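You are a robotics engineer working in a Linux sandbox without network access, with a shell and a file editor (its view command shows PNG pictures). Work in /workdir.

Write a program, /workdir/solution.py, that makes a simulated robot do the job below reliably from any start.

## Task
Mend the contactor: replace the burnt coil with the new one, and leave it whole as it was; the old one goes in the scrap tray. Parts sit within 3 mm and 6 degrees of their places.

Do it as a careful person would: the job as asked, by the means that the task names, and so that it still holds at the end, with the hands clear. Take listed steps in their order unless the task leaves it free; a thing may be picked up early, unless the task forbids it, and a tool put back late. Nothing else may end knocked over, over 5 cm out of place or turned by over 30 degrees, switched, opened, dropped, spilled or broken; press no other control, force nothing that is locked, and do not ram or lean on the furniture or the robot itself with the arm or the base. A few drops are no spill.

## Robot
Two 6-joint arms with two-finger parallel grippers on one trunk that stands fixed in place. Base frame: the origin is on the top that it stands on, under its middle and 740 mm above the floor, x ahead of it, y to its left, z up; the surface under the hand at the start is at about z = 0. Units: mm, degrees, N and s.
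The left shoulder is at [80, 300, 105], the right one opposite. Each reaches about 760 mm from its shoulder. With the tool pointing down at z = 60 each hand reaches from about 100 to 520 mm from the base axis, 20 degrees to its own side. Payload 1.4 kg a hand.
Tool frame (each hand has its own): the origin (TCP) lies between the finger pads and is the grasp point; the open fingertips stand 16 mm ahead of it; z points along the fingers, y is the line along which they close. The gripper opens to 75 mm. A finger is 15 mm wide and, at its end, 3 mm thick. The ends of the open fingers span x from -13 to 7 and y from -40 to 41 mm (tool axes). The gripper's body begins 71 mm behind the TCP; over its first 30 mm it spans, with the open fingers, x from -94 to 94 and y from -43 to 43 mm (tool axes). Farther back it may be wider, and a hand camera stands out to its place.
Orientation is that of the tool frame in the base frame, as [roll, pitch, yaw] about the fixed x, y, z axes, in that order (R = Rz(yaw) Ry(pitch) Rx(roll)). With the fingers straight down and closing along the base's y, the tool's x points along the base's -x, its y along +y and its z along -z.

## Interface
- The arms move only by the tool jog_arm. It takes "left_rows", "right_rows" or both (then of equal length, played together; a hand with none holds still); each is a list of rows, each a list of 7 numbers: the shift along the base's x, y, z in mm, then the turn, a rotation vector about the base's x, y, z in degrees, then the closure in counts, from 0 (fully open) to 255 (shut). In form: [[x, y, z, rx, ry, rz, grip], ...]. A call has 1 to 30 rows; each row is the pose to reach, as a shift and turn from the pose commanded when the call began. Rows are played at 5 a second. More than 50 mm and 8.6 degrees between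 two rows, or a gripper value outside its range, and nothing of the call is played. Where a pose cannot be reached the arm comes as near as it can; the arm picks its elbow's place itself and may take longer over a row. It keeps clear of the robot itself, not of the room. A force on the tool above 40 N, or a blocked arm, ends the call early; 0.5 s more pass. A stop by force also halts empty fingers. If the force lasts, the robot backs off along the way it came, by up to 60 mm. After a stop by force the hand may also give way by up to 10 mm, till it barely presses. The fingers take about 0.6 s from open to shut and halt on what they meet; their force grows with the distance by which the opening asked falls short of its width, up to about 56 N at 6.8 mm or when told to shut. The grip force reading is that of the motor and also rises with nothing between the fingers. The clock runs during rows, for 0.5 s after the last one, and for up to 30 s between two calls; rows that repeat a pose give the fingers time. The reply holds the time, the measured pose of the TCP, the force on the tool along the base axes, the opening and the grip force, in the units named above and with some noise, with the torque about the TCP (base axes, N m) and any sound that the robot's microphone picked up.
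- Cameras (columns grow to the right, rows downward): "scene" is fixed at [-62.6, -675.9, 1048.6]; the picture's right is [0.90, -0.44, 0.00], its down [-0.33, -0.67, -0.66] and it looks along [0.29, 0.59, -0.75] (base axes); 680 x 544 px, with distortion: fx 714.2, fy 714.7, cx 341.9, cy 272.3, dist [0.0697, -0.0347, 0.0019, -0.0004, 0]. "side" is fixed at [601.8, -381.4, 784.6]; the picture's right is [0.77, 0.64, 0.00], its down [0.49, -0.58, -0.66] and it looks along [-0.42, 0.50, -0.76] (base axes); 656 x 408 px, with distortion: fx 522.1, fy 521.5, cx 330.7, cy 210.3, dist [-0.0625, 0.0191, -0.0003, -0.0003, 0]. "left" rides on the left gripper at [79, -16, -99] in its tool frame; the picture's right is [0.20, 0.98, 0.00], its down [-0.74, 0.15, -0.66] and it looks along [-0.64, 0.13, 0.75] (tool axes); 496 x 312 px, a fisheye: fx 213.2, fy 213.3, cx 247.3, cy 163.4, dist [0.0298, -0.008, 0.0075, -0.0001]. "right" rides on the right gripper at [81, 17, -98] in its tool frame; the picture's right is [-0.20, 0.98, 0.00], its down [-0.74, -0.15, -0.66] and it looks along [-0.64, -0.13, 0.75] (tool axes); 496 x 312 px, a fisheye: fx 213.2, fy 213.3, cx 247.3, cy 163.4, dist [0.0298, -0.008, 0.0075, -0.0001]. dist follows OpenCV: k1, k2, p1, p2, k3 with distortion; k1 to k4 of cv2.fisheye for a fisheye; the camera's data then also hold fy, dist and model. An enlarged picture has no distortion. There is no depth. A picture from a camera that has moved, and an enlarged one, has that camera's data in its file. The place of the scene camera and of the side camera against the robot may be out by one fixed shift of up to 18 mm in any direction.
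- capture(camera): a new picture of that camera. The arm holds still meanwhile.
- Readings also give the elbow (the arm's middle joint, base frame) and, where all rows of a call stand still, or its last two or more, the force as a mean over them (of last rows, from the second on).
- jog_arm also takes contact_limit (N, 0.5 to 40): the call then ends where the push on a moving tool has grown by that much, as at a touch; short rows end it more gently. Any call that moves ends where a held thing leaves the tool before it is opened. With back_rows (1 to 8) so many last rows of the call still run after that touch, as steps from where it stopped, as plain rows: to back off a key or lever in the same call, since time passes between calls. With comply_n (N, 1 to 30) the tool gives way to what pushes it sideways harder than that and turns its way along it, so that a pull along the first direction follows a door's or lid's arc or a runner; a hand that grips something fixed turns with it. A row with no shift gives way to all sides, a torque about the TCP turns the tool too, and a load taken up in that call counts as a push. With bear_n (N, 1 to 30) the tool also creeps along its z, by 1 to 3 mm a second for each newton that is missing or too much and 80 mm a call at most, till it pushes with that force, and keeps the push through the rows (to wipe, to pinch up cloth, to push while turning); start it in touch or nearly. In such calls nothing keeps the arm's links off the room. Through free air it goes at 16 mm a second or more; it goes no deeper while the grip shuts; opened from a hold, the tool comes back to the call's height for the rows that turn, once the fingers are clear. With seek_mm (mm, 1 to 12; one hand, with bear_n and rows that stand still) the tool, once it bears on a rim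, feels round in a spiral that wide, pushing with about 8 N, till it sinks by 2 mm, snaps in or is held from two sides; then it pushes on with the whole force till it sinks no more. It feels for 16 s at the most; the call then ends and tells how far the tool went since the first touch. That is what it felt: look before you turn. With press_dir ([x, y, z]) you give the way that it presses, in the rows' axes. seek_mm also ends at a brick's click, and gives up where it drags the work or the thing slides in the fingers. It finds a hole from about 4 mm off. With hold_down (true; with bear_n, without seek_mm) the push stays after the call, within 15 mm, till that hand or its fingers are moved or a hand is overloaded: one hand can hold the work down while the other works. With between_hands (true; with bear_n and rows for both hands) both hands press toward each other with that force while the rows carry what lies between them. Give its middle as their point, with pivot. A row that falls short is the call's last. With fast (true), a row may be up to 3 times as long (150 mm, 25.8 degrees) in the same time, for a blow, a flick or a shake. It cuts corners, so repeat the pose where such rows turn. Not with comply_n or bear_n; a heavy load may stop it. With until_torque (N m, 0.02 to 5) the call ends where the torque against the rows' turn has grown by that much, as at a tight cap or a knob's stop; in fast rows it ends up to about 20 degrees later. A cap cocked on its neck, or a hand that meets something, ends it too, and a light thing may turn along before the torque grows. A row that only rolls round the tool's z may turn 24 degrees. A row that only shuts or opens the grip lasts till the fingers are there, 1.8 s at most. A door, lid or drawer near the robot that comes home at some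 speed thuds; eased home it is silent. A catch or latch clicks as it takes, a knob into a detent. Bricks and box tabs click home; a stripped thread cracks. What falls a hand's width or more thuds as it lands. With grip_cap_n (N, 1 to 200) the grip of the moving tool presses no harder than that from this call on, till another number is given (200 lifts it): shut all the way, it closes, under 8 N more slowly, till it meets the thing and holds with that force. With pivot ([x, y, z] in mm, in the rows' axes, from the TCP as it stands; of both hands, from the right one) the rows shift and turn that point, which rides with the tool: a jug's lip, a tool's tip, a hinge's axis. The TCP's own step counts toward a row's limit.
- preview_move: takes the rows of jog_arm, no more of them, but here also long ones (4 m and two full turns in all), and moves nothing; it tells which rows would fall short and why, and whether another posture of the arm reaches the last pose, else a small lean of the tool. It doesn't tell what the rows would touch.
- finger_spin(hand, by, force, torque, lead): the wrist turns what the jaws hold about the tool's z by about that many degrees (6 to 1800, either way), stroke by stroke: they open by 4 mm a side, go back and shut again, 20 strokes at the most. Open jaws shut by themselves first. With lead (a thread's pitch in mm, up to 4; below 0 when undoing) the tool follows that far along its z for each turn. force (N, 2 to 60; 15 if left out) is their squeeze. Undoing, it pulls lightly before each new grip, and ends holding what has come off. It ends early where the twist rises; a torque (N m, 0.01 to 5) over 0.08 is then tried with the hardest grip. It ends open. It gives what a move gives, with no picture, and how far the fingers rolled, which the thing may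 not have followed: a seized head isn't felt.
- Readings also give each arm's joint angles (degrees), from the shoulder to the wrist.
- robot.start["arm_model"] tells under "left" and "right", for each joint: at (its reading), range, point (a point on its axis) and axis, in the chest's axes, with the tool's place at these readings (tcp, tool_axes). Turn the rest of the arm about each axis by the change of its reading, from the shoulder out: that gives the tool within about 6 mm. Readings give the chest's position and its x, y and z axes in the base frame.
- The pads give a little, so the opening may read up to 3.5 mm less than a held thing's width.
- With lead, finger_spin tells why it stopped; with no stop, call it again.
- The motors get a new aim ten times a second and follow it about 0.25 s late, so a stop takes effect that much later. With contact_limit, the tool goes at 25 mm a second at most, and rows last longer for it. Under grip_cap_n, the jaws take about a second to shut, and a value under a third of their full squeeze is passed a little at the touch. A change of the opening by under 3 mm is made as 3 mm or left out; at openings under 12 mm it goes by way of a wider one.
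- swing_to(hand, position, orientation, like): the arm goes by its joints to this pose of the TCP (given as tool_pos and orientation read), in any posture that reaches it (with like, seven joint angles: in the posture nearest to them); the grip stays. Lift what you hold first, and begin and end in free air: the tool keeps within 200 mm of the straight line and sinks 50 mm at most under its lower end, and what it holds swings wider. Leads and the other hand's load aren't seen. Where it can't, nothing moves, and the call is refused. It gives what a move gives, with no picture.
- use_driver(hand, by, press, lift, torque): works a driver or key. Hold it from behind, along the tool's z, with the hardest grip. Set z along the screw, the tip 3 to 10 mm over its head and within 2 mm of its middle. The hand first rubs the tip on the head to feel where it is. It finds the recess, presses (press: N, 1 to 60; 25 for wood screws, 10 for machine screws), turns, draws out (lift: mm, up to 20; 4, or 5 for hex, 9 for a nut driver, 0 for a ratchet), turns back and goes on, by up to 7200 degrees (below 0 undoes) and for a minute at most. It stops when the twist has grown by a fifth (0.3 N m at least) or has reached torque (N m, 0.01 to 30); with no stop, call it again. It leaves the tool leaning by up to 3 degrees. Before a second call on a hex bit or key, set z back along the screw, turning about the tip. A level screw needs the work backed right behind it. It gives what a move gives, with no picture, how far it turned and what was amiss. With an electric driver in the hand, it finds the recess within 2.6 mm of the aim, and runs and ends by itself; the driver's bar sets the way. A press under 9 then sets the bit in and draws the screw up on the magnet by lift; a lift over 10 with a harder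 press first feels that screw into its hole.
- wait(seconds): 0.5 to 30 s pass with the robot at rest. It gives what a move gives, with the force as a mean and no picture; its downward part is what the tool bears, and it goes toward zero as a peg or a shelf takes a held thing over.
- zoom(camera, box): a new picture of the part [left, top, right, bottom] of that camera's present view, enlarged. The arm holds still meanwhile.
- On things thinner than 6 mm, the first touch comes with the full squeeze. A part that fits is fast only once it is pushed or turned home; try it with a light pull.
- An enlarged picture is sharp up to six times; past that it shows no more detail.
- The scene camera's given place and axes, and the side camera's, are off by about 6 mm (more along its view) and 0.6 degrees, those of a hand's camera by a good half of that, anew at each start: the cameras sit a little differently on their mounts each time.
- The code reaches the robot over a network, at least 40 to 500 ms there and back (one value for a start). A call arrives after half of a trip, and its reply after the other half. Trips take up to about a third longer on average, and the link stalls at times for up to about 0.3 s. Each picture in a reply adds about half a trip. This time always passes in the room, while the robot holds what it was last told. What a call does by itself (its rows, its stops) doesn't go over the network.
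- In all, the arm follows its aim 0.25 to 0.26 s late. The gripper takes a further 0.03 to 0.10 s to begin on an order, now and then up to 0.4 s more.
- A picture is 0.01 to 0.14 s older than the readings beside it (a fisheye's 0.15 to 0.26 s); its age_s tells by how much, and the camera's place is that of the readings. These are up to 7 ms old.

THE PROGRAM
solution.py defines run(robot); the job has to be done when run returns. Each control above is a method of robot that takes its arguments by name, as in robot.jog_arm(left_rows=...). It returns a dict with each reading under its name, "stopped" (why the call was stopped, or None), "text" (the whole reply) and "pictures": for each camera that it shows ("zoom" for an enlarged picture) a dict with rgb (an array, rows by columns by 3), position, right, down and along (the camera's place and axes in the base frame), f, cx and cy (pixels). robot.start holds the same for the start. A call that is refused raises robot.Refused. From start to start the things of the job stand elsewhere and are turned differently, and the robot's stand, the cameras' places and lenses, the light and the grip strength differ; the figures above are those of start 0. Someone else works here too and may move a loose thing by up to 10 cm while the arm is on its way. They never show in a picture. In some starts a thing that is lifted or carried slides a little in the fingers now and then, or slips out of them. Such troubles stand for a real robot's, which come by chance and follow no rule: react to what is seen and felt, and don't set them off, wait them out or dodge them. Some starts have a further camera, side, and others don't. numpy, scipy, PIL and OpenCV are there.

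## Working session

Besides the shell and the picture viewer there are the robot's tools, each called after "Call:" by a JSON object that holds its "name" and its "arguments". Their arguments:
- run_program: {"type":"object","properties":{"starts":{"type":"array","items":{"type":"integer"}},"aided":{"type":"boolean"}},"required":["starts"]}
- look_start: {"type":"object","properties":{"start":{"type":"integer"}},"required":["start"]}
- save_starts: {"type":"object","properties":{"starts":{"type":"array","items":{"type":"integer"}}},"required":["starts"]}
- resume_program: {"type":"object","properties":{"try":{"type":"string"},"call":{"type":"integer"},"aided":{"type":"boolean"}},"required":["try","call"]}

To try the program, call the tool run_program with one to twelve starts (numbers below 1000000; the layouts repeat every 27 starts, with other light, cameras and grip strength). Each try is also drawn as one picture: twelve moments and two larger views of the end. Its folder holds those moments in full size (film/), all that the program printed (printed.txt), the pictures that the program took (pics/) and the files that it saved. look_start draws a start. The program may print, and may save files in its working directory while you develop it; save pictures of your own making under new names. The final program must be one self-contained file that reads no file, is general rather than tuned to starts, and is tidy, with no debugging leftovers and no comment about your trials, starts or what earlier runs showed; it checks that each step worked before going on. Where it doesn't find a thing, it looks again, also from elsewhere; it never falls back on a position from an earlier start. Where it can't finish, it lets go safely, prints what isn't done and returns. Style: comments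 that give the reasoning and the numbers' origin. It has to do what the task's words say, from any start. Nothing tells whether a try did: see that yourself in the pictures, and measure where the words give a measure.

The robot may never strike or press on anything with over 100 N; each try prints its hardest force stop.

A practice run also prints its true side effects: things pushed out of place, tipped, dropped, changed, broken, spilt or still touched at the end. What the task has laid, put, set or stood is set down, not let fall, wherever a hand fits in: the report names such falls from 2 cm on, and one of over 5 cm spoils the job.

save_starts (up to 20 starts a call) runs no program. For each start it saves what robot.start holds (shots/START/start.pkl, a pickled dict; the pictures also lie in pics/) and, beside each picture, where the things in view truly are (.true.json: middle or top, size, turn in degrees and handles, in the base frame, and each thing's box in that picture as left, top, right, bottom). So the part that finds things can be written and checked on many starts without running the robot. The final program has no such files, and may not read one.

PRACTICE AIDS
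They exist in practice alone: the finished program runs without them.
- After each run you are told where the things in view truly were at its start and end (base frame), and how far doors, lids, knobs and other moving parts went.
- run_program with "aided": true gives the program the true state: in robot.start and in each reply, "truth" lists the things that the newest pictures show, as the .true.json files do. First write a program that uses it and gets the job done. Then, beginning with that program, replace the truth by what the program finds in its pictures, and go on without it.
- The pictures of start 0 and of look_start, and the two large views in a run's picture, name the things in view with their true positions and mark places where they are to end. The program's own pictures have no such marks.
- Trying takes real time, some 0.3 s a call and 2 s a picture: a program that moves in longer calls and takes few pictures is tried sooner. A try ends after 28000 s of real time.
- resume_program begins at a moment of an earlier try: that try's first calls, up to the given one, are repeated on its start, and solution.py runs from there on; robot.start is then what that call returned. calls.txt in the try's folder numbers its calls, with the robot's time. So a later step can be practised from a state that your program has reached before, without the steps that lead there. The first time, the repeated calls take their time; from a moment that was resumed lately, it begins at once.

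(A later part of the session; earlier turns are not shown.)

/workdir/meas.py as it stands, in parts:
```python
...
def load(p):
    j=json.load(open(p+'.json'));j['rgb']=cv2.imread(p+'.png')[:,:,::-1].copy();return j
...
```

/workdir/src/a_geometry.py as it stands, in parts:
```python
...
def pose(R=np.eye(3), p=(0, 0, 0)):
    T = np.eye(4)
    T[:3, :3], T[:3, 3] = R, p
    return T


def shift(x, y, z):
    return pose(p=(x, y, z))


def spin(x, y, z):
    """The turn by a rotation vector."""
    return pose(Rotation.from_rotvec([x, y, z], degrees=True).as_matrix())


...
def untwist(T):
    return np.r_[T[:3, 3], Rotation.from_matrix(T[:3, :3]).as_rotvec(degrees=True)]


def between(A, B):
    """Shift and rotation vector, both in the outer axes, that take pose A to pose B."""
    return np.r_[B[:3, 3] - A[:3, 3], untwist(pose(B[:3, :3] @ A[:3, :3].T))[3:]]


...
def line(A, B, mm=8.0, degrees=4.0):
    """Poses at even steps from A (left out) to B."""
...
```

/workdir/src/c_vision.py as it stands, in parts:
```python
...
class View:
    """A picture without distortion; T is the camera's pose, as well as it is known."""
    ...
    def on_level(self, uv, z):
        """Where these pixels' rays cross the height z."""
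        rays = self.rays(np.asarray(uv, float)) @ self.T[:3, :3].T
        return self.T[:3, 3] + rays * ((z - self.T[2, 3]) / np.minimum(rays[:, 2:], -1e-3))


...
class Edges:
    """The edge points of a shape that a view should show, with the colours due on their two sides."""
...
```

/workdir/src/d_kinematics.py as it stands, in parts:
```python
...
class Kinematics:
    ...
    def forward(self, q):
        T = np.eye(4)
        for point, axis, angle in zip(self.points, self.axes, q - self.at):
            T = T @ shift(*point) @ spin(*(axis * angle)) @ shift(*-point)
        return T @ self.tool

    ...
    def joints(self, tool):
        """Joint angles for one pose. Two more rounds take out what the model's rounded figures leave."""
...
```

```bash
cd /workdir && cat src/b_models.py src/c_vision.py
```

```text
# ----------------------------------------------------------------------------------------------
# The things of the job. Sizes are measured from enlarged pictures of the parts (to about 0.3 mm);
# colours are how they look in even light. Each part's origin is the middle of its foot, z up, and
# x runs as in the contactor, whose fault label lies towards -x.
# ----------------------------------------------------------------------------------------------

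MAT = (105, 150, 185)
PLATE, YELLOW, BLACK, GREY, WHITE = (205, 205, 205), (225, 205, 60), (58, 58, 62), (160, 168, 178), (235, 235, 232)
IRON, RED, COPPER, BLUE, FINGER = (85, 95, 105), (215, 65, 60), (175, 85, 35), (60, 80, 220), (70, 70, 72)
STEEL = (165, 168, 170)
PRINT = 0.05  # a label is a very thin solid


def base_solids():
    """The bolted plate with the housing's lower half: rim, two guide walls, the fixed core."""
    solids = [block((-75, 60), both(65), (0, 8), PLATE, top=1.5),
              block((-70, -52), both(40), (8, 8 + PRINT), YELLOW),
              block(both(41.7), both(27.5), (8, 20), BLACK),
              block(both(6), both(10), (20, 46), IRON, top=1.5)]
    for s in (-1, 1):
        solids += [block(side(s, 39, 42), both(28), (20, 24), BLACK),
                   block(both(39), side(s, 25, 28), (20, 24), BLACK),
                   block(side(s, 32.5, 38.5), both(24.5), (20, 64), BLACK, top=2),
                   block(side(s, 24, 31), both(10), (20, 46), IRON)]
        solids += [block(side(s, 26, 32.5), side(t, 10.6, 14.6), (20, 64), BLACK, top=1.4) for t in (-1, 1)]
    return solids


def cover_solids():
    solids = [block(both(42), both(28), (0, 70), GREY, top=0.8),
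              block(both(22.5), both(28), (70, 89), WHITE, top=0.8),
              block(both(5.5), both(8), (89, 89 + PRINT), BLACK)]
    for s in (-1, 1):
        solids += [block(side(s, 42, 42 + PRINT), (y - 5, y + 5), (52, 60), BLACK) for y in (-17, 0, 17)]
        solids += [disc(s * 32.5, y, 5.75, (70, 70 + PRINT), BLACK) for y in (-17, 0, 17)]
        solids += [block(both(28), side(s, 28, 28 + PRINT), (23.5, 55.5), PLATE)]
    return solids


def carrier_solids():
    solids = [block(both(31), both(9.5), (14, 22.8), IRON),
              block(both(5.5), both(9.5), (0, 14), IRON, foot=2),
              block(both(16), both(20), (14, 46), RED, top=1.5, foot=1.5),
              block(both(3.5), both(5.8), (46, 50), BLUE)]
    for s in (-1, 1):
        solids += [block(side(s, 24, 31), both(9.5), (0, 14), IRON, foot=2)]
        solids += [block(side(s, 16, 27), (y - 4, y + 4), (31, 32.5), COPPER) for y in (-13.5, 0, 13.5)]
    return solids


def coil_solids(bobbin, winding, label, terminal):
    a = np.radians(np.arange(25) * 15)
    solids = [block(both(19), both(23), z, bobbin) for z in ((0, 3), (25, 28))]
    solids += [Solid([(s * (12.1 + 6.5 * np.cos(t)), r * (15.2 + 6.5 * np.sin(t)), z)
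                      for s in (-1, 1) for r in (-1, 1) for t in a[:7:2] for z in (3, 25)], winding)]
    solids += [block(both(6.6), both(10.6), z, 0.45 * np.array(bobbin)) for z in ((28, 28 + PRINT), (-PRINT, 0))]
    solids += [Solid([(r * np.cos(t), r * np.sin(t), z) for t in a[k:k + 2] for r in (16, 18.2) for z in (28, 31)],
                     bobbin) for k in range(24)]
    for s in (-1, 1):
        solids += [block(side(s, 18.6, 18.6 + PRINT), both(10.6), (9, 21), label),
                   block(both(4), side(s, 18.2, 22), (28, 28.3), terminal)]
    return solids


def tray_solids():
    solids = [block(both(64), both(49), (0, 3), YELLOW)]
    for s in (-1, 1):
        solids += [block(side(s, 64, 70), both(55), (0, 35), YELLOW), block(both(64), side(s, 49, 55), (0, 35), YELLOW)]
    return solids


def finger_shape(width):
    """Both fingers in the tool's frame at this opening. The pad's end runs from x = -7.5 to 4.6."""
    def section(s, z, thick):
        k, pad = (16 - z) / 51, width / 2 + 0.03 * (16 - z)
        front, back = 4.6 + 2.3 * k, -7.5 - 40.3 * k
        return [(front, s * pad, z), (back, s * pad, z), (front, s * (pad + thick), z),
                (back / 2, s * (pad + thick / 2), z)]
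    solids = [Solid(section(s, *a) + section(s, *b), FINGER) for s in (-1, 1)
              for a, b in (((16, 3.6), (-10, 6.3)), ((-10, 6.3), (-45, 18.1)))]
    solids.append(block((-94, 0), both(70), (-101, -66), FINGER, outlined=False))
    return Shape(solids, keep=lambda p: (p[:, 2] > -36) & (np.abs(p[:, 2] + 10) > 0.01))


BASE = Shape(base_solids())
COVER = Shape(cover_solids())
CARRIER = Shape(carrier_solids())
NEW_COIL = Shape(coil_solids(WHITE, COPPER, YELLOW, (200, 165, 60)))
OLD_COIL = Shape(coil_solids((115, 80, 58), (55, 52, 52), (175, 120, 55), BLACK))
SPRING = Helix(14.1, 0.9, 20, 4, STEEL)
TRAY = Shape(tray_solids(), step=3)


# ----------------------------------------------------------------------------------------------
# Vision: a shape's edges are projected into a picture and drawn to the edges found there.
# ----------------------------------------------------------------------------------------------

class View:
    """A picture without distortion; T is the camera's pose, as well as it is known."""

    def __init__(self, picture):
        self.rgb, self.f = picture["rgb"], picture["f"]
        self.centre = np.array([picture["cx"], picture["cy"]])
        axes = np.array([picture["right"], picture["down"], picture["along"]]).T
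        self.T = pose(Rotation.from_matrix(axes).as_matrix(), picture["position"])
        self.smooth = cv2.GaussianBlur(self.rgb.astype(np.float32), (0, 0), 0.7)

    def pixels(self, X):
        return X[..., :2] / np.maximum(X[..., 2:], 1e-3) * self.f + self.centre

    def rays(self, uv):
        return np.c_[(uv - self.centre) / self.f, np.ones(len(uv))]

    def inside(self, uv, border=3):
        return ((uv > border) & (uv < np.array(self.rgb.shape[1::-1]) - 1 - border)).all(-1)

    def on_level(self, uv, z):
        """Where these pixels' rays cross the height z."""
        rays = self.rays(np.asarray(uv, float)) @ self.T[:3, :3].T
        return self.T[:3, 3] + rays * ((z - self.T[2, 3]) / np.minimum(rays[:, 2:], -1e-3))


def trace(scene, rays):
    """Depth, colour, normal and index of what each ray meets; scene lists (shape, pose in the camera)."""
    depth, normal = np.full(len(rays), np.inf), np.zeros((len(rays), 3))
    colour, which = np.tile(np.array(MAT, float), (len(rays), 1)), np.full(len(rays), -1)
    for k, (shape, T) in enumerate(scene):
        corners = apply(T, shape.hull)
        near = np.arange(len(rays))
        if corners[:, 2].min() > 1:
            flat = corners[:, :2] / corners[:, 2:]
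            near = np.flatnonzero(((rays[:, :2] >= flat.min(0)) & (rays[:, :2] <= flat.max(0))).all(1))
        if len(near) and corners[:, 2].max() > 1:
            d, c, n = shape.cast(inv(T)[:3, 3], rays[near] @ T[:3, :3])
            first = d < depth[near]
            i = near[first]
            depth[i], colour[i], normal[i], which[i] = d[first], c[first], n[first] @ T[:3, :3].T, k
    return depth, colour, normal, which


def hue(colour):
    """Colour without its brightness; the added 30 keeps the grain of dark pixels out of it."""
    return (colour + 10) / (colour.sum(-1, keepdims=True) + 30)


class Edges:
    """The edge points of a shape that a view should show, with the colours due on their two sides."""

    def __init__(self, view, shape, T, others=()):
        scene = [(shape, T), *others]
        X, along = shape.outline(T)
        uv = view.pixels(X)
        tangent = view.pixels(X + 0.01 * along) - uv
        length = np.linalg.norm(tangent, axis=1)
        # An edge that points at the camera has no direction in the picture.
        i = np.flatnonzero((X[:, 2] > 20) & view.inside(uv) & (length > 0.002 * view.f / np.abs(X[:, 2])))
        i = i[trace(scene, view.rays(uv[i]))[0] > X[i, 2] - 0.35]
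        normal = np.c_[-tangent[i, 1], tangent[i, 0]] / length[i, None]
        a, b = (trace(scene, view.rays(uv[i] + s * 0.8 * normal)) for s in (-1, 1))
        # It shows only where colour, facing or depth differ across it.
        real = ((np.abs(a[1] - b[1]).max(1) > 1) | (np.linalg.norm(a[2] - b[2], axis=1) > 0.9)
                | (np.abs(np.minimum(a[0], 1e4) - np.minimum(b[0], 1e4)) > 5))
        self.view, self.X, self.uv, self.normal = view, X[i][real], uv[i][real], normal[real]
        before, after = a[1][real], b[1][real]
        # Shading changes brightness up to about twofold, so only a larger step has a sure sign.
        ratio = np.log(after.sum(1) / before.sum(1))
        self.brighter = np.sign(ratio) * (np.abs(ratio) > 0.75)
        step = hue(after) - hue(before)
        self.tint = step * (np.linalg.norm(step, axis=1) > 0.07)[:, None]
        self.sure = (self.brighter != 0) | self.tint.any(1)

    def __len__(self):
        return len(self.X)

    def candidates(self, reach, count):
        """Offsets (pixels, along the normal) and weights of the best edges within reach of each point."""
        s = np.arange(-reach - 2, reach + 3.0)
        tangent = np.c_[self.normal[:, 1], -self.normal[:, 0]]
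        strip = 0
        for k in (-1.5, 0, 1.5):
            at = (self.uv[:, None] + s[:, None] * self.normal[:, None] + k * tangent[:, None]).astype(np.float32)
            strip = strip + cv2.remap(self.view.smooth, at[..., 0], at[..., 1], cv2.INTER_LINEAR,
                                      borderMode=cv2.BORDER_REPLICATE) / 3
        slope = (strip[:, 2:] - strip[:, :-2]) / 2
        right = slope.sum(2) * self.brighter[:, None] >= 0
        right &= np.einsum("nsk,nk->ns", hue(strip[:, 2:]) - hue(strip[:, :-2]), self.tint) >= 0
        r = np.linalg.norm(slope, axis=2)
        a, b, c = r[:, :-2], r[:, 1:-1], r[:, 2:]
        # 2.5 grey levels a pixel is above the grain; from 6 on, more contrast adds little weight.
        strength = np.where((b >= a) & (b > c) & (b > 2.5) & right[:, 1:-1], b, 0)
        pick = np.arange(len(r))[:, None], np.argsort(-strength, axis=1)[:, :count]
        strength = strength[pick]
        fine = 0.5 * (a - c)[pick] / np.minimum((a - 2 * b + c)[pick], -1e-6) * (strength > 0)
        return pick[1] - reach + fine, strength / (strength + 6)

    def jacobian(self, T):
        """Pixels along each normal for a small twist of the frame T."""
        X, n = self.X, self.normal
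        g = self.view.f * np.c_[n / X[:, 2:], -(n * X[:, :2]).sum(1) / X[:, 2] ** 2]
        return np.c_[g @ T[:3, :3], np.radians(np.cross(X - T[:3, 3], g)) @ T[:3, :3]]


class Fit:
    """The pose T of a shape in a camera's frame, from a guess and the spread of its error.

    The spread is six standard deviations (or a 6 x 6 root of the covariance) for the shift and turn
    of the frame `about`, which is given in the shape's own frame. quality is the share of the edges
    that were found where the result puts them.
    """

    def __init__(self, view, shape, guess, spread, others=(), about=np.eye(4), wide=1):
        root = np.diag(spread) if np.ndim(spread) == 1 else np.asarray(spread)
        frame0 = frame = guess @ about
        self.T, self.quality, self.count, self.information = guess, 0.0, 0, np.zeros((6, 6))
        for reach in [None] * wide + [8, 4]:
            edges = Edges(view, shape, frame @ inv(about), others)
            if len(edges) < 12:
                self.quality = 0.0
                return
            plain = edges.jacobian(frame)
            self.J, self.prior = plain @ root, np.linalg.solve(root, untwist(inv(frame0) @ frame))
            # Neighbouring points share their errors, so they count as 120 independent ones at most.
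            self.share = min(1, 120 / len(edges))
            if reach is None:
                u = self.search(edges)
            else:
                self.offsets, self.weights = edges.candidates(reach, 3)
                u, _, weight, found = self.refine(np.zeros(6), reach / 3, 0.9)
                judged = edges.sure if edges.sure.sum() >= 30 else np.ones(len(edges), bool)
                self.quality, self.count = float((found[judged] > 0.15).mean()), len(edges)
                self.information = plain.T @ (plain * weight[:, None])
            frame = frame @ twist(root @ u)
            self.T = frame @ inv(about)

    def refine(self, u, first, last):
        """Least squares with soft matches, whose width in pixels shrinks from first to last."""
        for width in np.geomspace(first, last, 8):
            match = self.weights * np.exp(-0.5 * ((self.offsets - (self.J @ u)[:, None]) / width) ** 2)
            total = match.sum(1)
            weight = total / (total + 0.1) * self.share / width ** 2
            aim = (match * self.offsets).sum(1) / (total + 1e-9)
            u = np.linalg.solve(self.J.T @ (self.J * weight[:, None]) + np.eye(6),
                                self.J.T @ (weight * aim) - self.prior)
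        found = match.max(1)
        return u, found.sum() * self.share - 0.5 * ((u + self.prior) ** 2).sum(), weight, found

    def search(self, edges):
        """Scores many poses within the spread and refines the best, so that a near edge cannot trap the fit."""
        reach = int(np.clip(2.5 * np.linalg.norm(self.J, axis=1).max(), 6, 60))
        self.offsets, self.weights = edges.candidates(reach, 8)
        random = np.random.default_rng(0)
        trials = 1.2 * random.normal(size=(3000, 6))
        trials[0] = 0
        width, some = max(1.5, reach / 10), random.permutation(len(edges))[:300]
        grid = np.arange(-reach - 1, reach + 2)
        table = (self.weights[some, :, None] * np.exp(-0.5 * ((grid - self.offsets[some, :, None]) / width) ** 2)).max(1)
        table[:, [0, -1]] = 0
        at = np.clip(np.rint(trials @ self.J[some].T).astype(int) + reach + 1, 0, len(grid) - 1)
        best = np.argsort(-table[np.arange(len(some)), at].sum(1))[:20]
        return max((self.refine(trials[k], width, 1.2) for k in best), key=lambda r: r[1])[0]
```

```bash
cd /workdir && cat src/d_kinematics.py dev0.py mont.py meas.py solution.py; nproc; free -g
```

```text
# ----------------------------------------------------------------------------------------------
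# An arm: a turntable, three parallel joints and a two-joint wrist, so it can be solved in closed form.
# ----------------------------------------------------------------------------------------------

def signed_angle(a, b, axis):
    """The turn about the axis that takes a towards b (radians); any of them may be an array of vectors."""
    along = (a * axis).sum(-1) * (b * axis).sum(-1)
    return np.arctan2((np.cross(a, b) * axis).sum(-1), (a * b).sum(-1) - along)


def rotations(axis, angle):
    return Rotation.from_rotvec(axis * angle[:, None]).as_matrix()


class Kinematics:
    def __init__(self, start, name):
        model, chest = start["arm_model"][name], np.array(start["chest position"])
        real = np.linalg.norm(model["axis"], axis=1) > 0.5  # one of the seven listed joints is a blank
        self.at, self.limits = np.array(model["at"])[real], np.array(model["range"])[real]
        self.points, axes = np.array(model["point"])[real] + chest, np.array(model["axis"])[real]
        self.axes = axes / np.linalg.norm(axes, axis=1)[:, None]
        self.tool = pose(Rotation.from_matrix(np.array(model["tool_axes"]).T).as_matrix(), model["tcp"] + chest)
        # The last two axes meet in the wrist's middle, which lies in the arm's upright plane.
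        self.wrist = self.points[5] + self.axes[5] * (self.axes[5] @ (self.points[4] - self.points[5]))
        self.points[4] = self.wrist
        self.normal = self.axes[1]
        self.outward = np.cross(self.normal, (0, 0, 1))

    def forward(self, q):
        T = np.eye(4)
        for point, axis, angle in zip(self.points, self.axes, q - self.at):
            T = T @ shift(*point) @ spin(*(axis * angle)) @ shift(*-point)
        return T @ self.tool

    def solve(self, tools):
        """Joint angles for an array of tool poses (nan where too far), and where that puts the joints."""
        up, foot = np.array([0.0, 0, 1]), self.points[0]
        R = tools[:, :3, :3] @ self.tool[:3, :3].T
        wrist = tools[:, :3, 3] + R @ (self.wrist - self.tool[:3, 3])
        swing = signed_angle(self.wrist - foot, wrist - foot, up)
        back = rotations(up, -swing)
        R, level = back @ R, np.einsum("nij,nj->ni", back, wrist - foot) + foot
        roll_axis = R @ self.axes[5]
        tip = signed_angle(self.axes[5], roll_axis, self.normal)
        tipped = rotations(self.normal, tip)
        yaw_axis = tipped @ self.axes[4]
        yaw = signed_angle(tipped @ self.axes[5], roll_axis, yaw_axis)
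        roll = signed_angle(rotations(yaw_axis, yaw) @ tipped @ self.axes[4], R @ self.axes[4], roll_axis)

        def flat(v):
            """In the arm's plane, as a complex number whose angle grows with the parallel joints."""
            return v @ self.outward - 1j * v[..., 2]
        upper, fore = flat(self.points[2] - self.points[1]), flat(self.points[3] - self.points[2])
        knuckle = level - tipped @ (self.wrist - self.points[3])
        reach = flat(knuckle - self.points[1])
        with np.errstate(invalid="ignore"):
            bend = np.arccos((abs(reach) ** 2 - abs(upper) ** 2 - abs(fore) ** 2) / (2 * abs(upper) * abs(fore)))
            elbow = bend - np.angle(fore / upper)
            shoulder = np.angle(reach / (upper + fore * np.exp(1j * elbow)))
        q = self.at + np.degrees(np.c_[swing * self.axes[0, 2], shoulder, elbow, tip - shoulder - elbow, yaw, roll])
        knuckle = np.einsum("nji,nj->ni", back, knuckle - foot) + foot
        return q, wrist, knuckle

    def joints(self, tool):
        """Joint angles for one pose. Two more rounds take out what the model's rounded figures leave."""
        aim = tool
        for _ in range(3):
            q = self.solve(aim[None])[0][0]
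            if np.isnan(q).any():
                break
            aim = moved(aim, between(self.forward(q), tool))
        return q


import numpy as np, pickle, sys
from scipy.spatial.transform import Rotation as Rot
sys.path.insert(0,'/workdir')
np.set_printoptions(precision=1,suppress=True,linewidth=200)
def rv(v): return Rot.from_rotvec(np.radians(v)).as_matrix()
def pose(R,p):
    T=np.eye(4);T[:3,:3]=R;T[:3,3]=p;return T
DOWN=np.diag([-1.,1,-1])
def tp(p,pitch=0,yaw=0): return pose(rv([0,0,yaw])@rv([0,-pitch,0])@DOWN,p)
LOG=[]
class Arm:
    def __init__(s,robot,hand,grip=0):
        s.rb=robot;s.h=hand;s.r=robot.start;s.grip=grip
    def T(s):
        return pose(Rot.from_euler('xyz',s.r[s.h+'_orientation'],degrees=True).as_matrix(),s.r[s.h+'_tool_pos'])
    def show(s,tag=''):
        r=s.r;h=s.h
        print(tag,'t',r['time'],'p',r[h+'_tool_pos'],'o',r[h+'_orientation'],'F',r[h+'_contact_force'],'w',r[h+'_grip_width'],r[h+'_grip_force'],'stop',r['stopped'],list(r.get('pictures',{})))
    def jog(s,rows,tag='',**k):
        s.r=s.rb.jog_arm(**{s.h+'_rows':[[float(x) for x in r] for r in rows]},**k);s.show(tag);return s.r
    def rel(s,d,w=(0,0,0),step=25,hold=1,tag='rel',**k):
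        d=np.array(d,float);w=np.array(w,float)
        n=int(max(1,np.ceil(np.linalg.norm(d)/step),np.ceil(np.linalg.norm(w)/6)))
        rows=[[*(d*i/n),*(w*i/n),s.grip] for i in list(range(1,n+1))+[n]*hold]
        return s.jog(rows,tag,**k)
    def go(s,G,it=2,tol=1,**k):
        for i in range(it):
            T=s.T();d=G[:3,3]-T[:3,3];w=np.degrees(Rot.from_matrix(G[:3,:3]@T[:3,:3].T).as_rotvec())
            if i and np.linalg.norm(d)<tol and np.linalg.norm(w)<tol/2: break
            s.rel(d,w,tag='go',**k)
    def setgrip(s,g,**k):
        s.grip=g;return s.jog([[0]*6+[g]]*3,'grip',**k)
    def zoom(s,box,cam=None):
        r=s.rb.zoom(camera=cam or s.h,box=box);LOG.append(r);return r
    def cap(s,cam=None):
        r=s.rb.capture(camera=cam or s.h);LOG.append(r);return r
def around(r,cam,P,half):
    """zoom a fixed camera about a point"""
    p=r.start['pictures'][cam] if cam in r.start.get('pictures',{}) else pickle.load(open('/workdir/shots/0/start.pkl','rb'))['pictures'][cam]
    d=np.array(P)-p['position'];z=d@p['along'];u=p['cx']+p['f']*(d@p['right'])/z;v=p['cy']+p['f']*(d@p['down'])/z
    h=half*p['f']/z
    o=r.zoom(camera=cam,box=[int(u-h*1.2),int(v-h),int(u+h*1.2),int(v+h)]);return o
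def window(a,P,half):
    """zoom hand camera about world point"""
    T=a.T();s=1 if a.h=='right' else -1
    c=T[:3,:3]@[79,16.3*s,-98.5]+T[:3,3]
    R=T[:3,:3]@np.array([[-.2*s,.98,0],[-.74,-.15*s,-.66],[-.64,-.13*s,.75]]).T
    d=R.T@(np.array(P)-c);th=np.arctan2(np.hypot(d[0],d[1]),d[2]);u=d[:2]/np.hypot(d[0],d[1])*th*(1+.03*th**2)*213.2+[247.3,163.4]
    h=half/np.linalg.norm(d)*213
    return a.zoom([int(max(0,u[0]-h)),int(max(0,u[1]-h)),int(u[0]+h),int(u[1]+h)])
def tr(r,*n):
    print([(t['name'],t['centre'],t['yaw'],t['tilt']) for t in r['truth'] if 'centre' in t and t['name'] in n])
import sys,cv2,numpy as np
def mont(files,out,cols=3,w=None):
    ims=[cv2.imread(f) if isinstance(f,str) else f for f in files]
    if w: ims=[cv2.resize(i,(w,int(i.shape[0]*w/i.shape[1])),interpolation=cv2.INTER_AREA if w<i.shape[1] else cv2.INTER_CUBIC) for i in ims]
    H=max(i.shape[0] for i in ims);W=max(i.shape[1] for i in ims)
    rows=(len(ims)+cols-1)//cols
    o=np.zeros((H*rows,W*cols,3),np.uint8)
    for k,i in enumerate(ims):
        o[(k//cols)*H:(k//cols)*H+i.shape[0],(k%cols)*W:(k%cols)*W+i.shape[1]]=i
    cv2.imwrite(out,o)
if __name__=='__main__':
    mont(sys.argv[4:],sys.argv[1],int(sys.argv[2]),int(sys.argv[3]) or None)
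import json,numpy as np,cv2
np.set_printoptions(precision=1,suppress=True,linewidth=200)
def load(p):
    j=json.load(open(p+'.json'));j['rgb']=cv2.imread(p+'.png')[:,:,::-1].copy();return j
def ray(j,u,v):
    return np.array(j['right'])*(u-j['cx'])/j['f']+np.array(j['down'])*(v-j['cy'])/j['f']+np.array(j['along'])
def onp(j,u,v,z,ax=2):
    d=ray(j,u,v);p=np.array(j['position']);return p+d*(z-p[ax])/d[ax]
if __name__=='__main__':
    j=load('runs/002_start0/pics/006_zoom')
    top=[onp(j,*q,113) for q in [(262,124),(368,85),(437,183),(327,228)]]
    c=np.mean(top,0)*[1,1,0];j['position']=np.array(j['position'])-c
    print(c,np.array(top)-c)
    for n,q in [('top fr',(327,228)),('shoulder',(328,262)),('shoulder f',(279,282)),('sh b',(484,204)),('bot f',(283,394)),('bot b',(480,318))]: print(n,onp(j,*q,-28,1))
    for n,q in [('base f top',(284,396)),('base f',(285,418)),('base b',(478,343))]: print(n,onp(j,*q,-28,1))
    for z in (6,8):
        print(z,[onp(j,*q,z) for q in [(111,286),(249,524),(563,398)]])
        print('  label',[onp(j,*q,z) for q in [(146,320),(189,306),(272,452),(231,468)]])
        print('  bolts',[onp(j,*q,z+4) for q in [(148,288),(262,483),(523,379)]])
    print('screws',[onp(j,*q,97) for q in [(251,185),(270,215),(291,246),(408,126),(449,187)]])
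    print('blue',[onp(j,*q,113) for q in [(326,143),(354,133),(371,160),(344,172)]])
    print('label',[onp(j,*q,-28,1) for q in [(315,288),(450,237),(448,292),(316,343)]])
    print('holes',[onp(j,*q,-42,0) for q in [(221,201),(234,219),(234,236),(222,218),(261,262),(273,296)]])
import sys;sys.path.insert(0,'/workdir')
from dev0 import *
def run(robot):
    for h in('left','right'):
        a=Arm(robot,h)
        a.rel([-120,0,10],[0,12,0])
        a.zoom([140,100,350,230])
        a.setgrip(153)
        a.zoom([170,100,320,230])
        print({k:v for k,v in a.r.items() if k.startswith(h) and 'angles' not in k})
2
               total        used        free      shared  buff/cache   available
Mem:               3           0           3           0           0           3
Swap:              0           0           0
```

```bash
cd /workdir && ls runs/006_start0/pics | head -80; ls shots/0 shots/0/pics; cat shots/0/pics/000_scene.true.json | head -80; python3 mont.py v/m0.png 2 660 start0/pics/000_scene.png start0/pics/000_side.png start0/pics/000_left.png start0/pics/000_right.png
```

```text
105_zoom.json
105_zoom.png
109_zoom.json
109_zoom.png
111_zoom.json
111_zoom.png
112_zoom.json
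112_zoom.png
113_zoom.json
113_zoom.png
116_zoom.json
116_zoom.png
117_zoom.json
117_zoom.png
126_zoom.json
126_zoom.png
130_zoom.json
130_zoom.png
131_zoom.json
131_zoom.png
136_zoom.json
136_zoom.png
138_zoom.json
138_zoom.png
139_zoom.json
139_zoom.png
142_zoom.json
142_zoom.png
144_zoom.json
144_zoom.png
145_zoom.json
145_zoom.png
146_zoom.json
146_zoom.png
155_zoom.json
155_zoom.png
158_zoom.json
158_zoom.png
161_zoom.json
161_zoom.png
162_zoom.json
162_zoom.png
166_zoom.json
166_zoom.png
167_zoom.json
167_zoom.png
171_zoom.json
171_zoom.png
172_zoom.json
172_zoom.png
shots/0:
pics
start.pkl

shots/0/pics:
000_left.json
000_left.png
000_left.true.json
000_right.json
000_right.png
000_right.true.json
000_scene.json
000_scene.png
000_scene.true.json
000_side.json
000_side.png
000_side.true.json
{"time_s": 0.0, "things": [{"name": "new coil", "centre": [371.0, 173.0, 16.0], "size": [46.0, 38.0, 31.0], "yaw": 78.0, "tilt": 0, "foot_top_z": [0.0, 31.0], "box": [341, 247, 367, 274]}, {"name": "contactor cover", "centre": [300.0, 80.0, 69.0], "size": [56.0, 84.0, 89.0], "yaw": -90.0, "tilt": 0, "foot_top_z": [24.0, 113.0], "box": [314, 258, 371, 323]}, {"name": "scrap tray", "top": [285.0, -127.0, 3.0], "size": [128.0, 98.0], "yaw": -109.0}, {"name": "scrap tray", "centre": [285.0, -127.0, 18.0], "size": [140.0, 110.0, 35.0], "yaw": -109.0, "tilt": 0, "foot_top_z": [0.0, 35.0], "box": [351, 358, 430, 438]}, {"name": "leaflet", "centre": [567.0, 107.0, 133.0], "size": [420.0, 193.0, 265.0], "yaw": -88.0, "tilt": 0, "foot_top_z": [0.0, 265.0], "box": [362, 80, 584, 311]}, {"name": "green coil", "centre": [150.0, -380.0, 25.0], "size": [50.0, 50.0, 50.0], "yaw": 9.0, "tilt": 0, "foot_top_z": [0.0, 50.0]}]}
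```

View /workdir/v/m0.png

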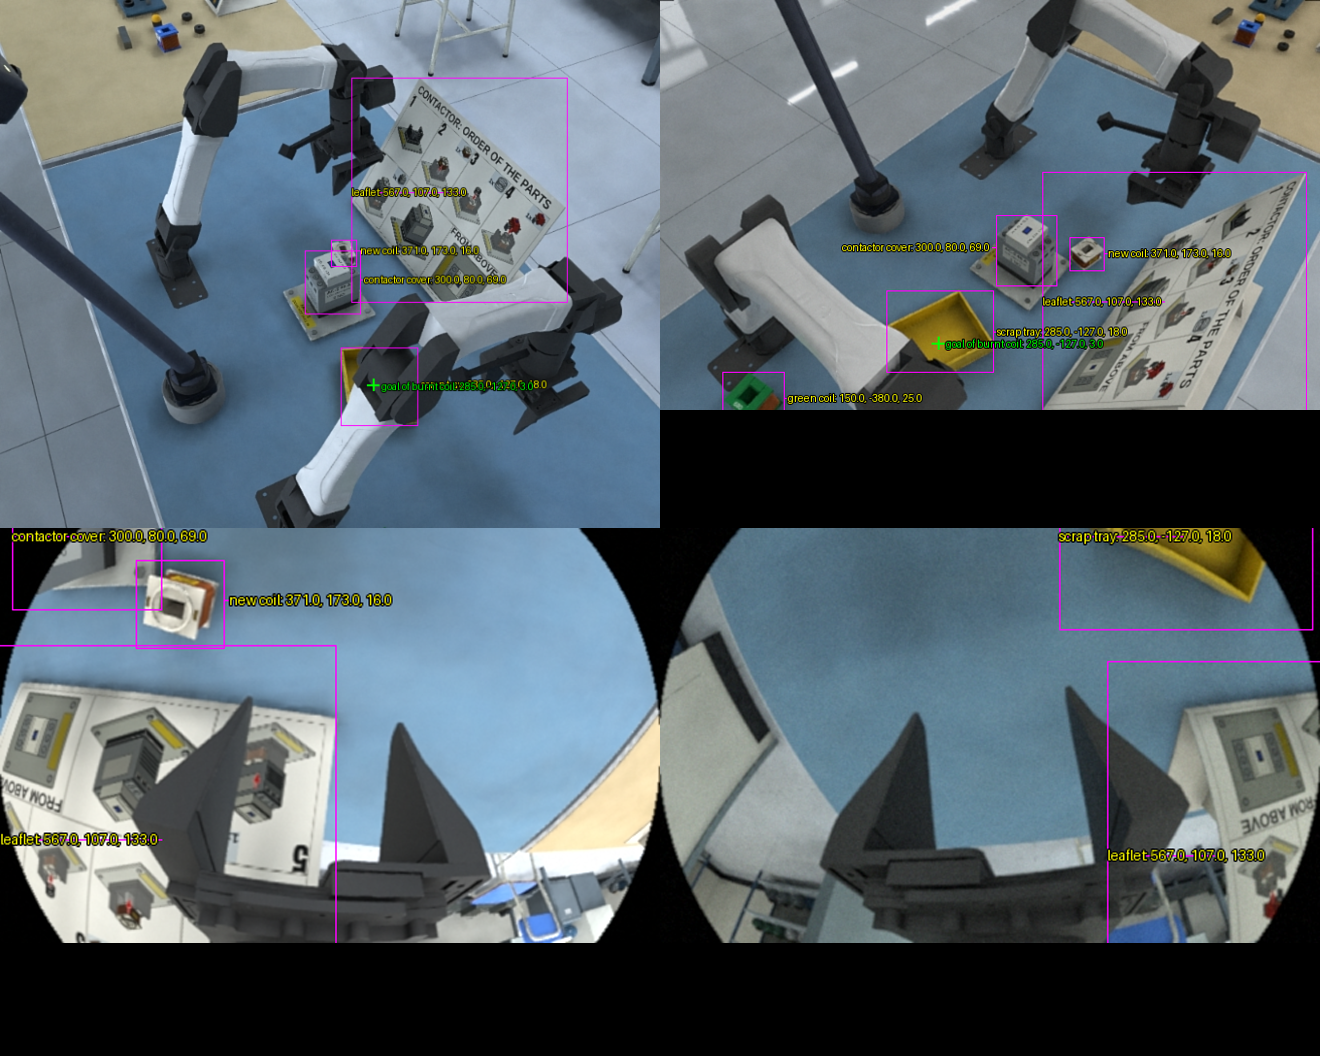

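```bash
cd /workdir && cat > build.py <<'EOF'
import glob,sys
txt=''.join(open(f).read() for f in sorted(glob.glob('/workdir/src/*.py')))
open('/workdir/lib.py','w').write(txt)
if len(sys.argv)>1: open('/workdir/solution.py','w').write(txt.rstrip()+'\n')
EOF
python3 build.py
cat > dv.py <<'EOF'
from lib import *
from meas import load
from mont import mont
np.set_printoptions(precision=2,suppress=True,linewidth=200)
def draw(view,items,scale=2,others=()):
    im=cv2.resize(view.rgb[:,:,::-1].copy(),None,fx=scale,fy=scale,interpolation=cv2.INTER_CUBIC)
    cols=[(0,255,0),(255,0,255),(0,255,255),(0,0,255),(255,255,0)]
    for k,(shape,T) in enumerate(items):
        e=Edges(view,shape,T,[it for j,it in enumerate(items) if j!=k]+list(others))
        for u,v in e.uv: cv2.circle(im,(int(round((u+.5)*scale-.5)),int(round((v+.5)*scale-.5))),1 if scale>1 else 0,cols[k%5],-1)
    return im
EOF
cat runs/005_start0/calls.txt | sed -n 80,110p | cut -c1-200; cat runs/005_start0/pics/090_zoom.json; ls runs/007_start0/pics
python3 mont.py v/m0.png 3 496 runs/005_start0/pics/090_zoom.png runs/005_start0/pics/103_zoom.png runs/006_start0/pics/112_zoom.png runs/006_start0/pics/113_zoom.png runs/006_start0/pics/145_zoom.png runs/006_start0/pics/111_zoom.png
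```

```text
80 77.4 s jog_arm
81 77.5 s zoom
82 79.8 s jog_arm
83 81.2 s jog_arm
84 82.3 s jog_arm
85 82.4 s zoom
86 82.6 s zoom
{"position": [264.0, -159.2, 154.4], "right": [-0.9329, 0.3499, 0.0854], "down": [0.2158, 0.3535, 0.9102], "along": [0.2883, 0.8676, -0.4053], "f": 1014.3, "cx": 79.9, "cy": 239.5, "age_s": 0.174}000_left.json
000_left.png
000_right.json
000_right.png
000_scene.json
000_scene.png
000_side.json
000_side.png
002_zoom.json
002_zoom.png
004_zoom.json
004_zoom.png
007_zoom.json
007_zoom.png
009_zoom.json
009_zoom.png
```

View /workdir/v/m0.png

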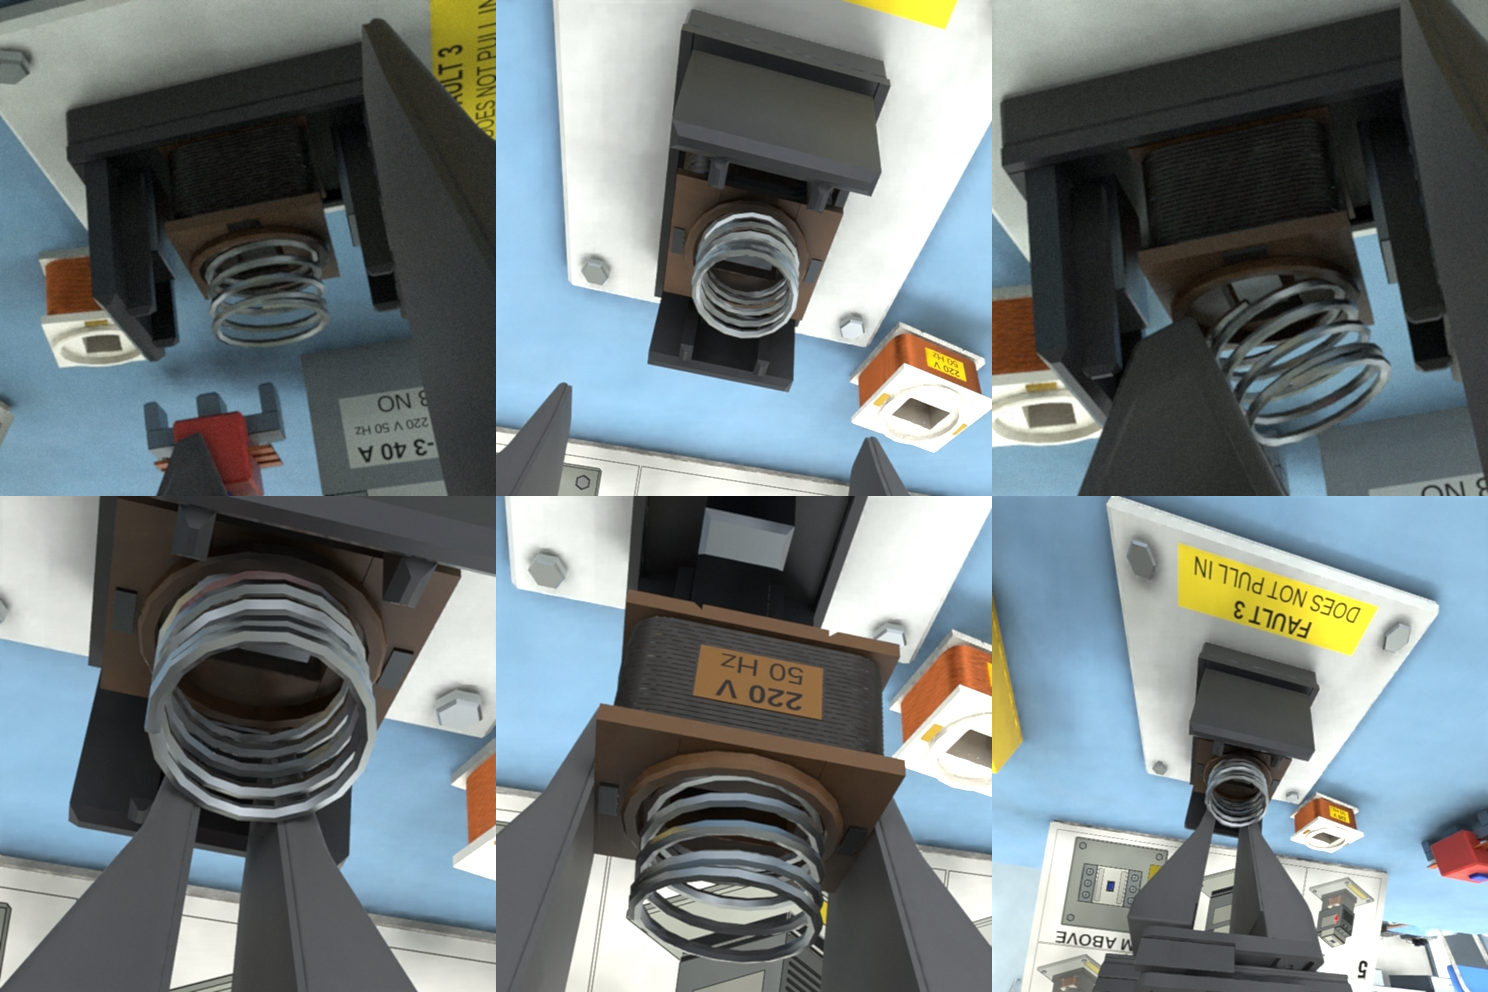

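```bash
cd /workdir && cat > t9.py <<'EOF'
from dv import *
import time
v=View(load('runs/006_start0/pics/145_zoom'))
print(v.T, v.f)
# guess from pixel of spring base centre
best=None
for z in (60,70,80,90,100):
    p=v.on_level([[255,315]],z+28)[0]
    G=inv(v.T)@shift(p[0],p[1],z)
    t=time.time()
    f=Fit(v,OLD_COIL,G,[5,5,5,4,4,4],wide=2)
    print(z,f.quality,f.count,untwist(v.T@f.T),time.time()-t)
    if best is None or f.quality>best.quality: best=f
im=draw(v,[(OLD_COIL,best.T),(SPRING,best.T@shift(0,0,28))],3)
cv2.imwrite('v/a.png',im)
np.save('v/T145.npy',best.T)
EOF
python3 t9.py
```

```text
[[ -0.2    0.56   0.8  204.6 ]
 [  0.98   0.14   0.14  71.  ]
 [ -0.03   0.82  -0.58 192.9 ]
 [  0.     0.     0.     1.  ]] 757.1
60 0.297008547008547 736 [348.56 102.82  63.31   1.74   9.11  -2.08] 0.13729262351989746
70 0.3134020618556701 739 [346.54  94.08  69.98  -1.    -0.87  -2.24] 0.12549543380737305
80 0.5842956120092379 658 [304.36  88.36  91.47   2.61   2.15   0.75] 0.12049436569213867
90 0.5935334872979214 658 [304.34  88.35  91.48   2.58   2.16   0.73] 0.12146735191345215
100 0.4896073903002309 652 [301.42  88.41  96.05   2.35  -0.36   0.29] 0.12003207206726074
```

View /workdir/v/a.png

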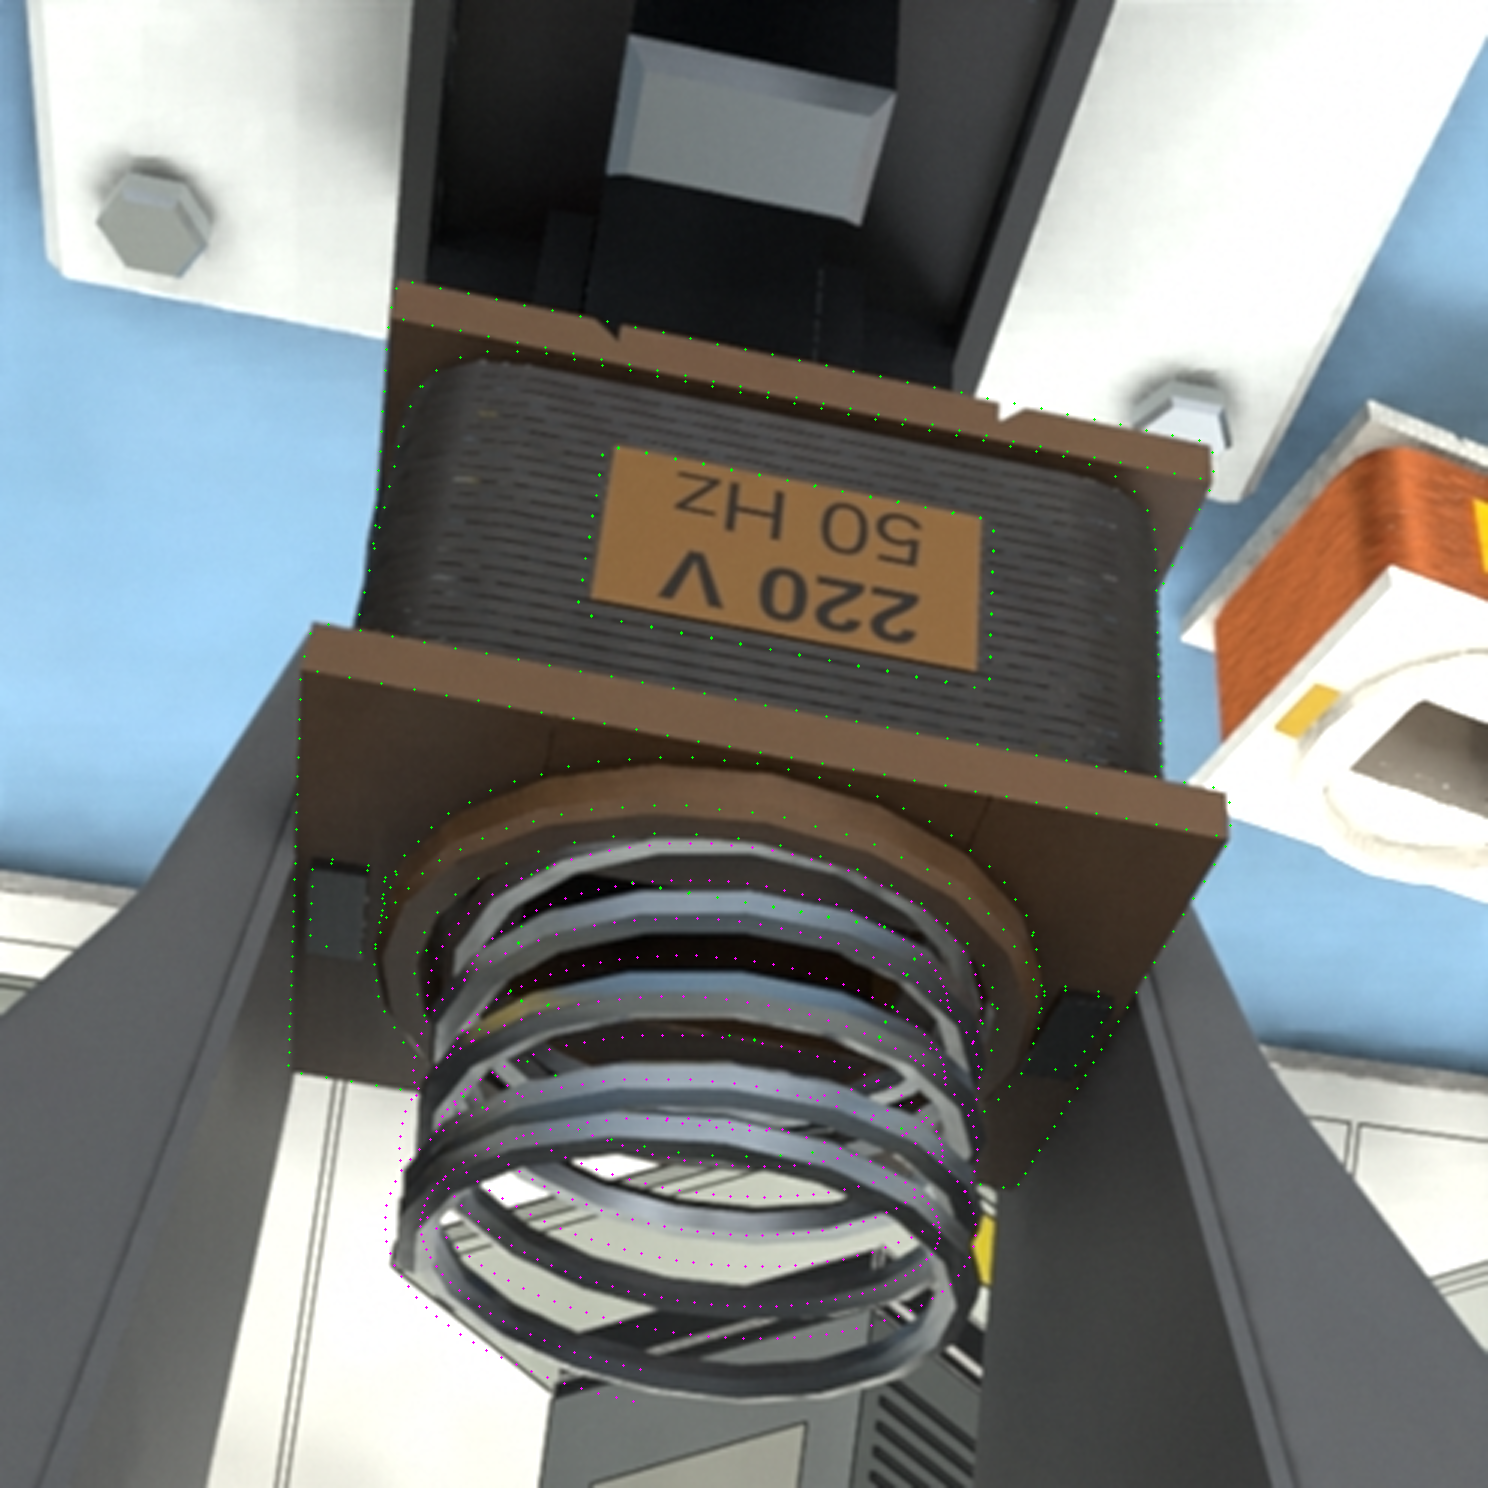

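```bash
cd /workdir && cat > dev1.py <<'EOF'
import sys,pickle;sys.path.insert(0,'/workdir')
from lib import *
DOWN=pose(np.diag([-1.,1,-1]))
def tp(p,pitch=0,yaw=0): return shift(*p)@spin(0,0,yaw)@spin(0,-pitch,0)@DOWN
class Arm:
    def __init__(s,robot,h,grip=0):
        s.rb,s.h,s.r,s.grip=robot,h,robot.start,grip
        s.K=Kinematics(robot.start,h); s.cmd=s.read(); s.log=[]
    def read(s):
        return pose(Rotation.from_euler('xyz',s.r[s.h+'_orientation'],degrees=True).as_matrix(),s.r[s.h+'_tool_pos'])
    def play(s,poses,tag='',**k):
        rows=[[*map(float,between(s.cmd,P)),s.grip] for P in poses]
        s.r=s.rb.jog_arm(**{s.h+'_rows':rows},**k); s.cmd=poses[-1]
        s.note(tag)
    def note(s,tag):
        s.log.append(dict(tag=tag,cmd=s.cmd,read=s.read(),q=s.r[s.h+'_joint angles'],t=s.r['time'],F=s.r[s.h+'_contact_force'],stop=s.r['stopped']))
    def go(s,G,tag='go',mm=25,deg=6): s.play(list(line(s.cmd,G,mm,deg)),tag)
    def wait(s,t,tag='wait'):
        s.r=s.rb.wait(seconds=t); s.note(tag)
EOF
cat > solution.py <<'EOF'
import sys;sys.path.insert(0,'/workdir')
from dev1 import *
def run(robot):
    a=Arm(robot,'left')
    a.note('start')
    a.go(tp((300,200,130),20))
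    a.wait(1);a.wait(2)
    q0=a.K.joints(a.cmd)
    for j,s in enumerate([.12,.12,.15,.3,.3,.5]):
        q=q0.copy()
        for d in [1]*9+[-1]*18+[1]*9:
            q[j]+=d*s
            a.play([a.K.forward(q)],f'j{j}')
    pickle.dump(a.log,open('log.pkl','wb'))
    print(a.r['text'])
EOF
```

```text
(no output)
```

Call:
{"name": "run_program", "arguments": {"starts": [0]}}

```text
start 0: the program ran to its end; ended at 186 s after 219 calls; force stops 0; side effects: none; picture: runs/008_start0/film.png
truly, at the start (base frame, mm): new coil middle [371.0, 173.0, 16.0], turned 78.0 degrees; contactor cover middle [300.0, 80.0, 69.0], turned -90.0 degrees; scrap tray top [285.0, -127.0, 3.0], turned -109.0 degrees; scrap tray middle [285.0, -127.0, 18.0], turned -109.0 degrees; leaflet middle [567.0, 107.0, 133.0], turned -88.0 degrees; green coil middle [150.0, -380.0, 25.0], turned 9.0 degrees
truly, at the end (base frame, mm): new coil middle [371.0, 173.0, 16.0], turned 78.0 degrees; contactor cover middle [300.0, 80.0, 69.0], turned -90.0 degrees; scrap tray top [285.0, -127.0, 3.0], turned -109.0 degrees; scrap tray middle [285.0, -127.0, 18.0], turned -109.0 degrees; green coil middle [150.0, -380.0, 25.0], turned 9.0 degrees; leaflet middle [567.0, 107.0, 133.0], turned -88.0 degrees
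time: 185.6
left_tool_pos: [299.7, 199.8, 130.2]
left_orientation: [-179.9, 19.8, 179.6]
left_contact_force: [-0.9, 0.8, -2.0]
left_ft_torque: [0.01, -0.03, -0.03]
left_grip_width: 75.0
left_grip_force: 0.2
left_joint angles: [23.9, -10.8, 0.0, 113.0, 59.5, 97.6, 22.2]
left_elbow: [33.2, 312.0, 364.0]
right_tool_pos: [398.1, -296.2, 119.6]
right_orientation: [179.7, -1.5, 179.7]
right_contact_force: [0.2, 0.3, -0.6]
right_ft_torque: [0.0, -0.02, 0.0]
right_grip_width: 75.0
right_grip_force: 0.1
right_joint angles: [0.4, 26.3, 0.0, 73.7, 81.6, 89.7, 0.7]
right_elbow: [196.9, -299.1, 342.1]
left joints allow a turn about the tool's z of: [150.0, -100.0]
chest position: [-0.0, 0.2, 104.9]
chest axes: [[1.0, 0.0, 0.0], [0.0, 1.0, 0.0], [0.0, 0.0, 1.0]]
```

```bash
cd /workdir && cat > t10.py <<'EOF'
from dv import *
import pickle,sys
import matplotlib; matplotlib.use('Agg'); import matplotlib.pyplot as plt
L=pickle.load(open(sys.argv[1]+'/log.pkl','rb'));S=pickle.load(open('shots/0/start.pkl','rb'));K=Kinematics(S,'left')
qc=np.array([K.joints(l['cmd']) for l in L]);qr=np.array([K.joints(l['read']) for l in L]);qq=np.array([np.delete(l['q'],2) for l in L])
f,ax=plt.subplots(6,1,figsize=(14,13))
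for j in range(6):
    ax[j].plot(qc[1:,j],'.-');ax[j].plot(qr[1:,j],'.-');ax[j].plot(qq[1:,j],'k,');ax[j].grid()
plt.tight_layout();plt.savefig('v/a.png',dpi=90)
for l in L[:4]: print(l['tag'],between(l['cmd'],l['read']))
EOF
python3 t10.py runs/008_start0
```

```text
Traceback (most recent call last):
  File "/workdir/t10.py", line 3, in <module>
    import matplotlib; matplotlib.use('Agg'); import matplotlib.pyplot as plt
    ^^^^^^^^^^^^^^^^^
ModuleNotFoundError: No module named 'matplotlib'
```

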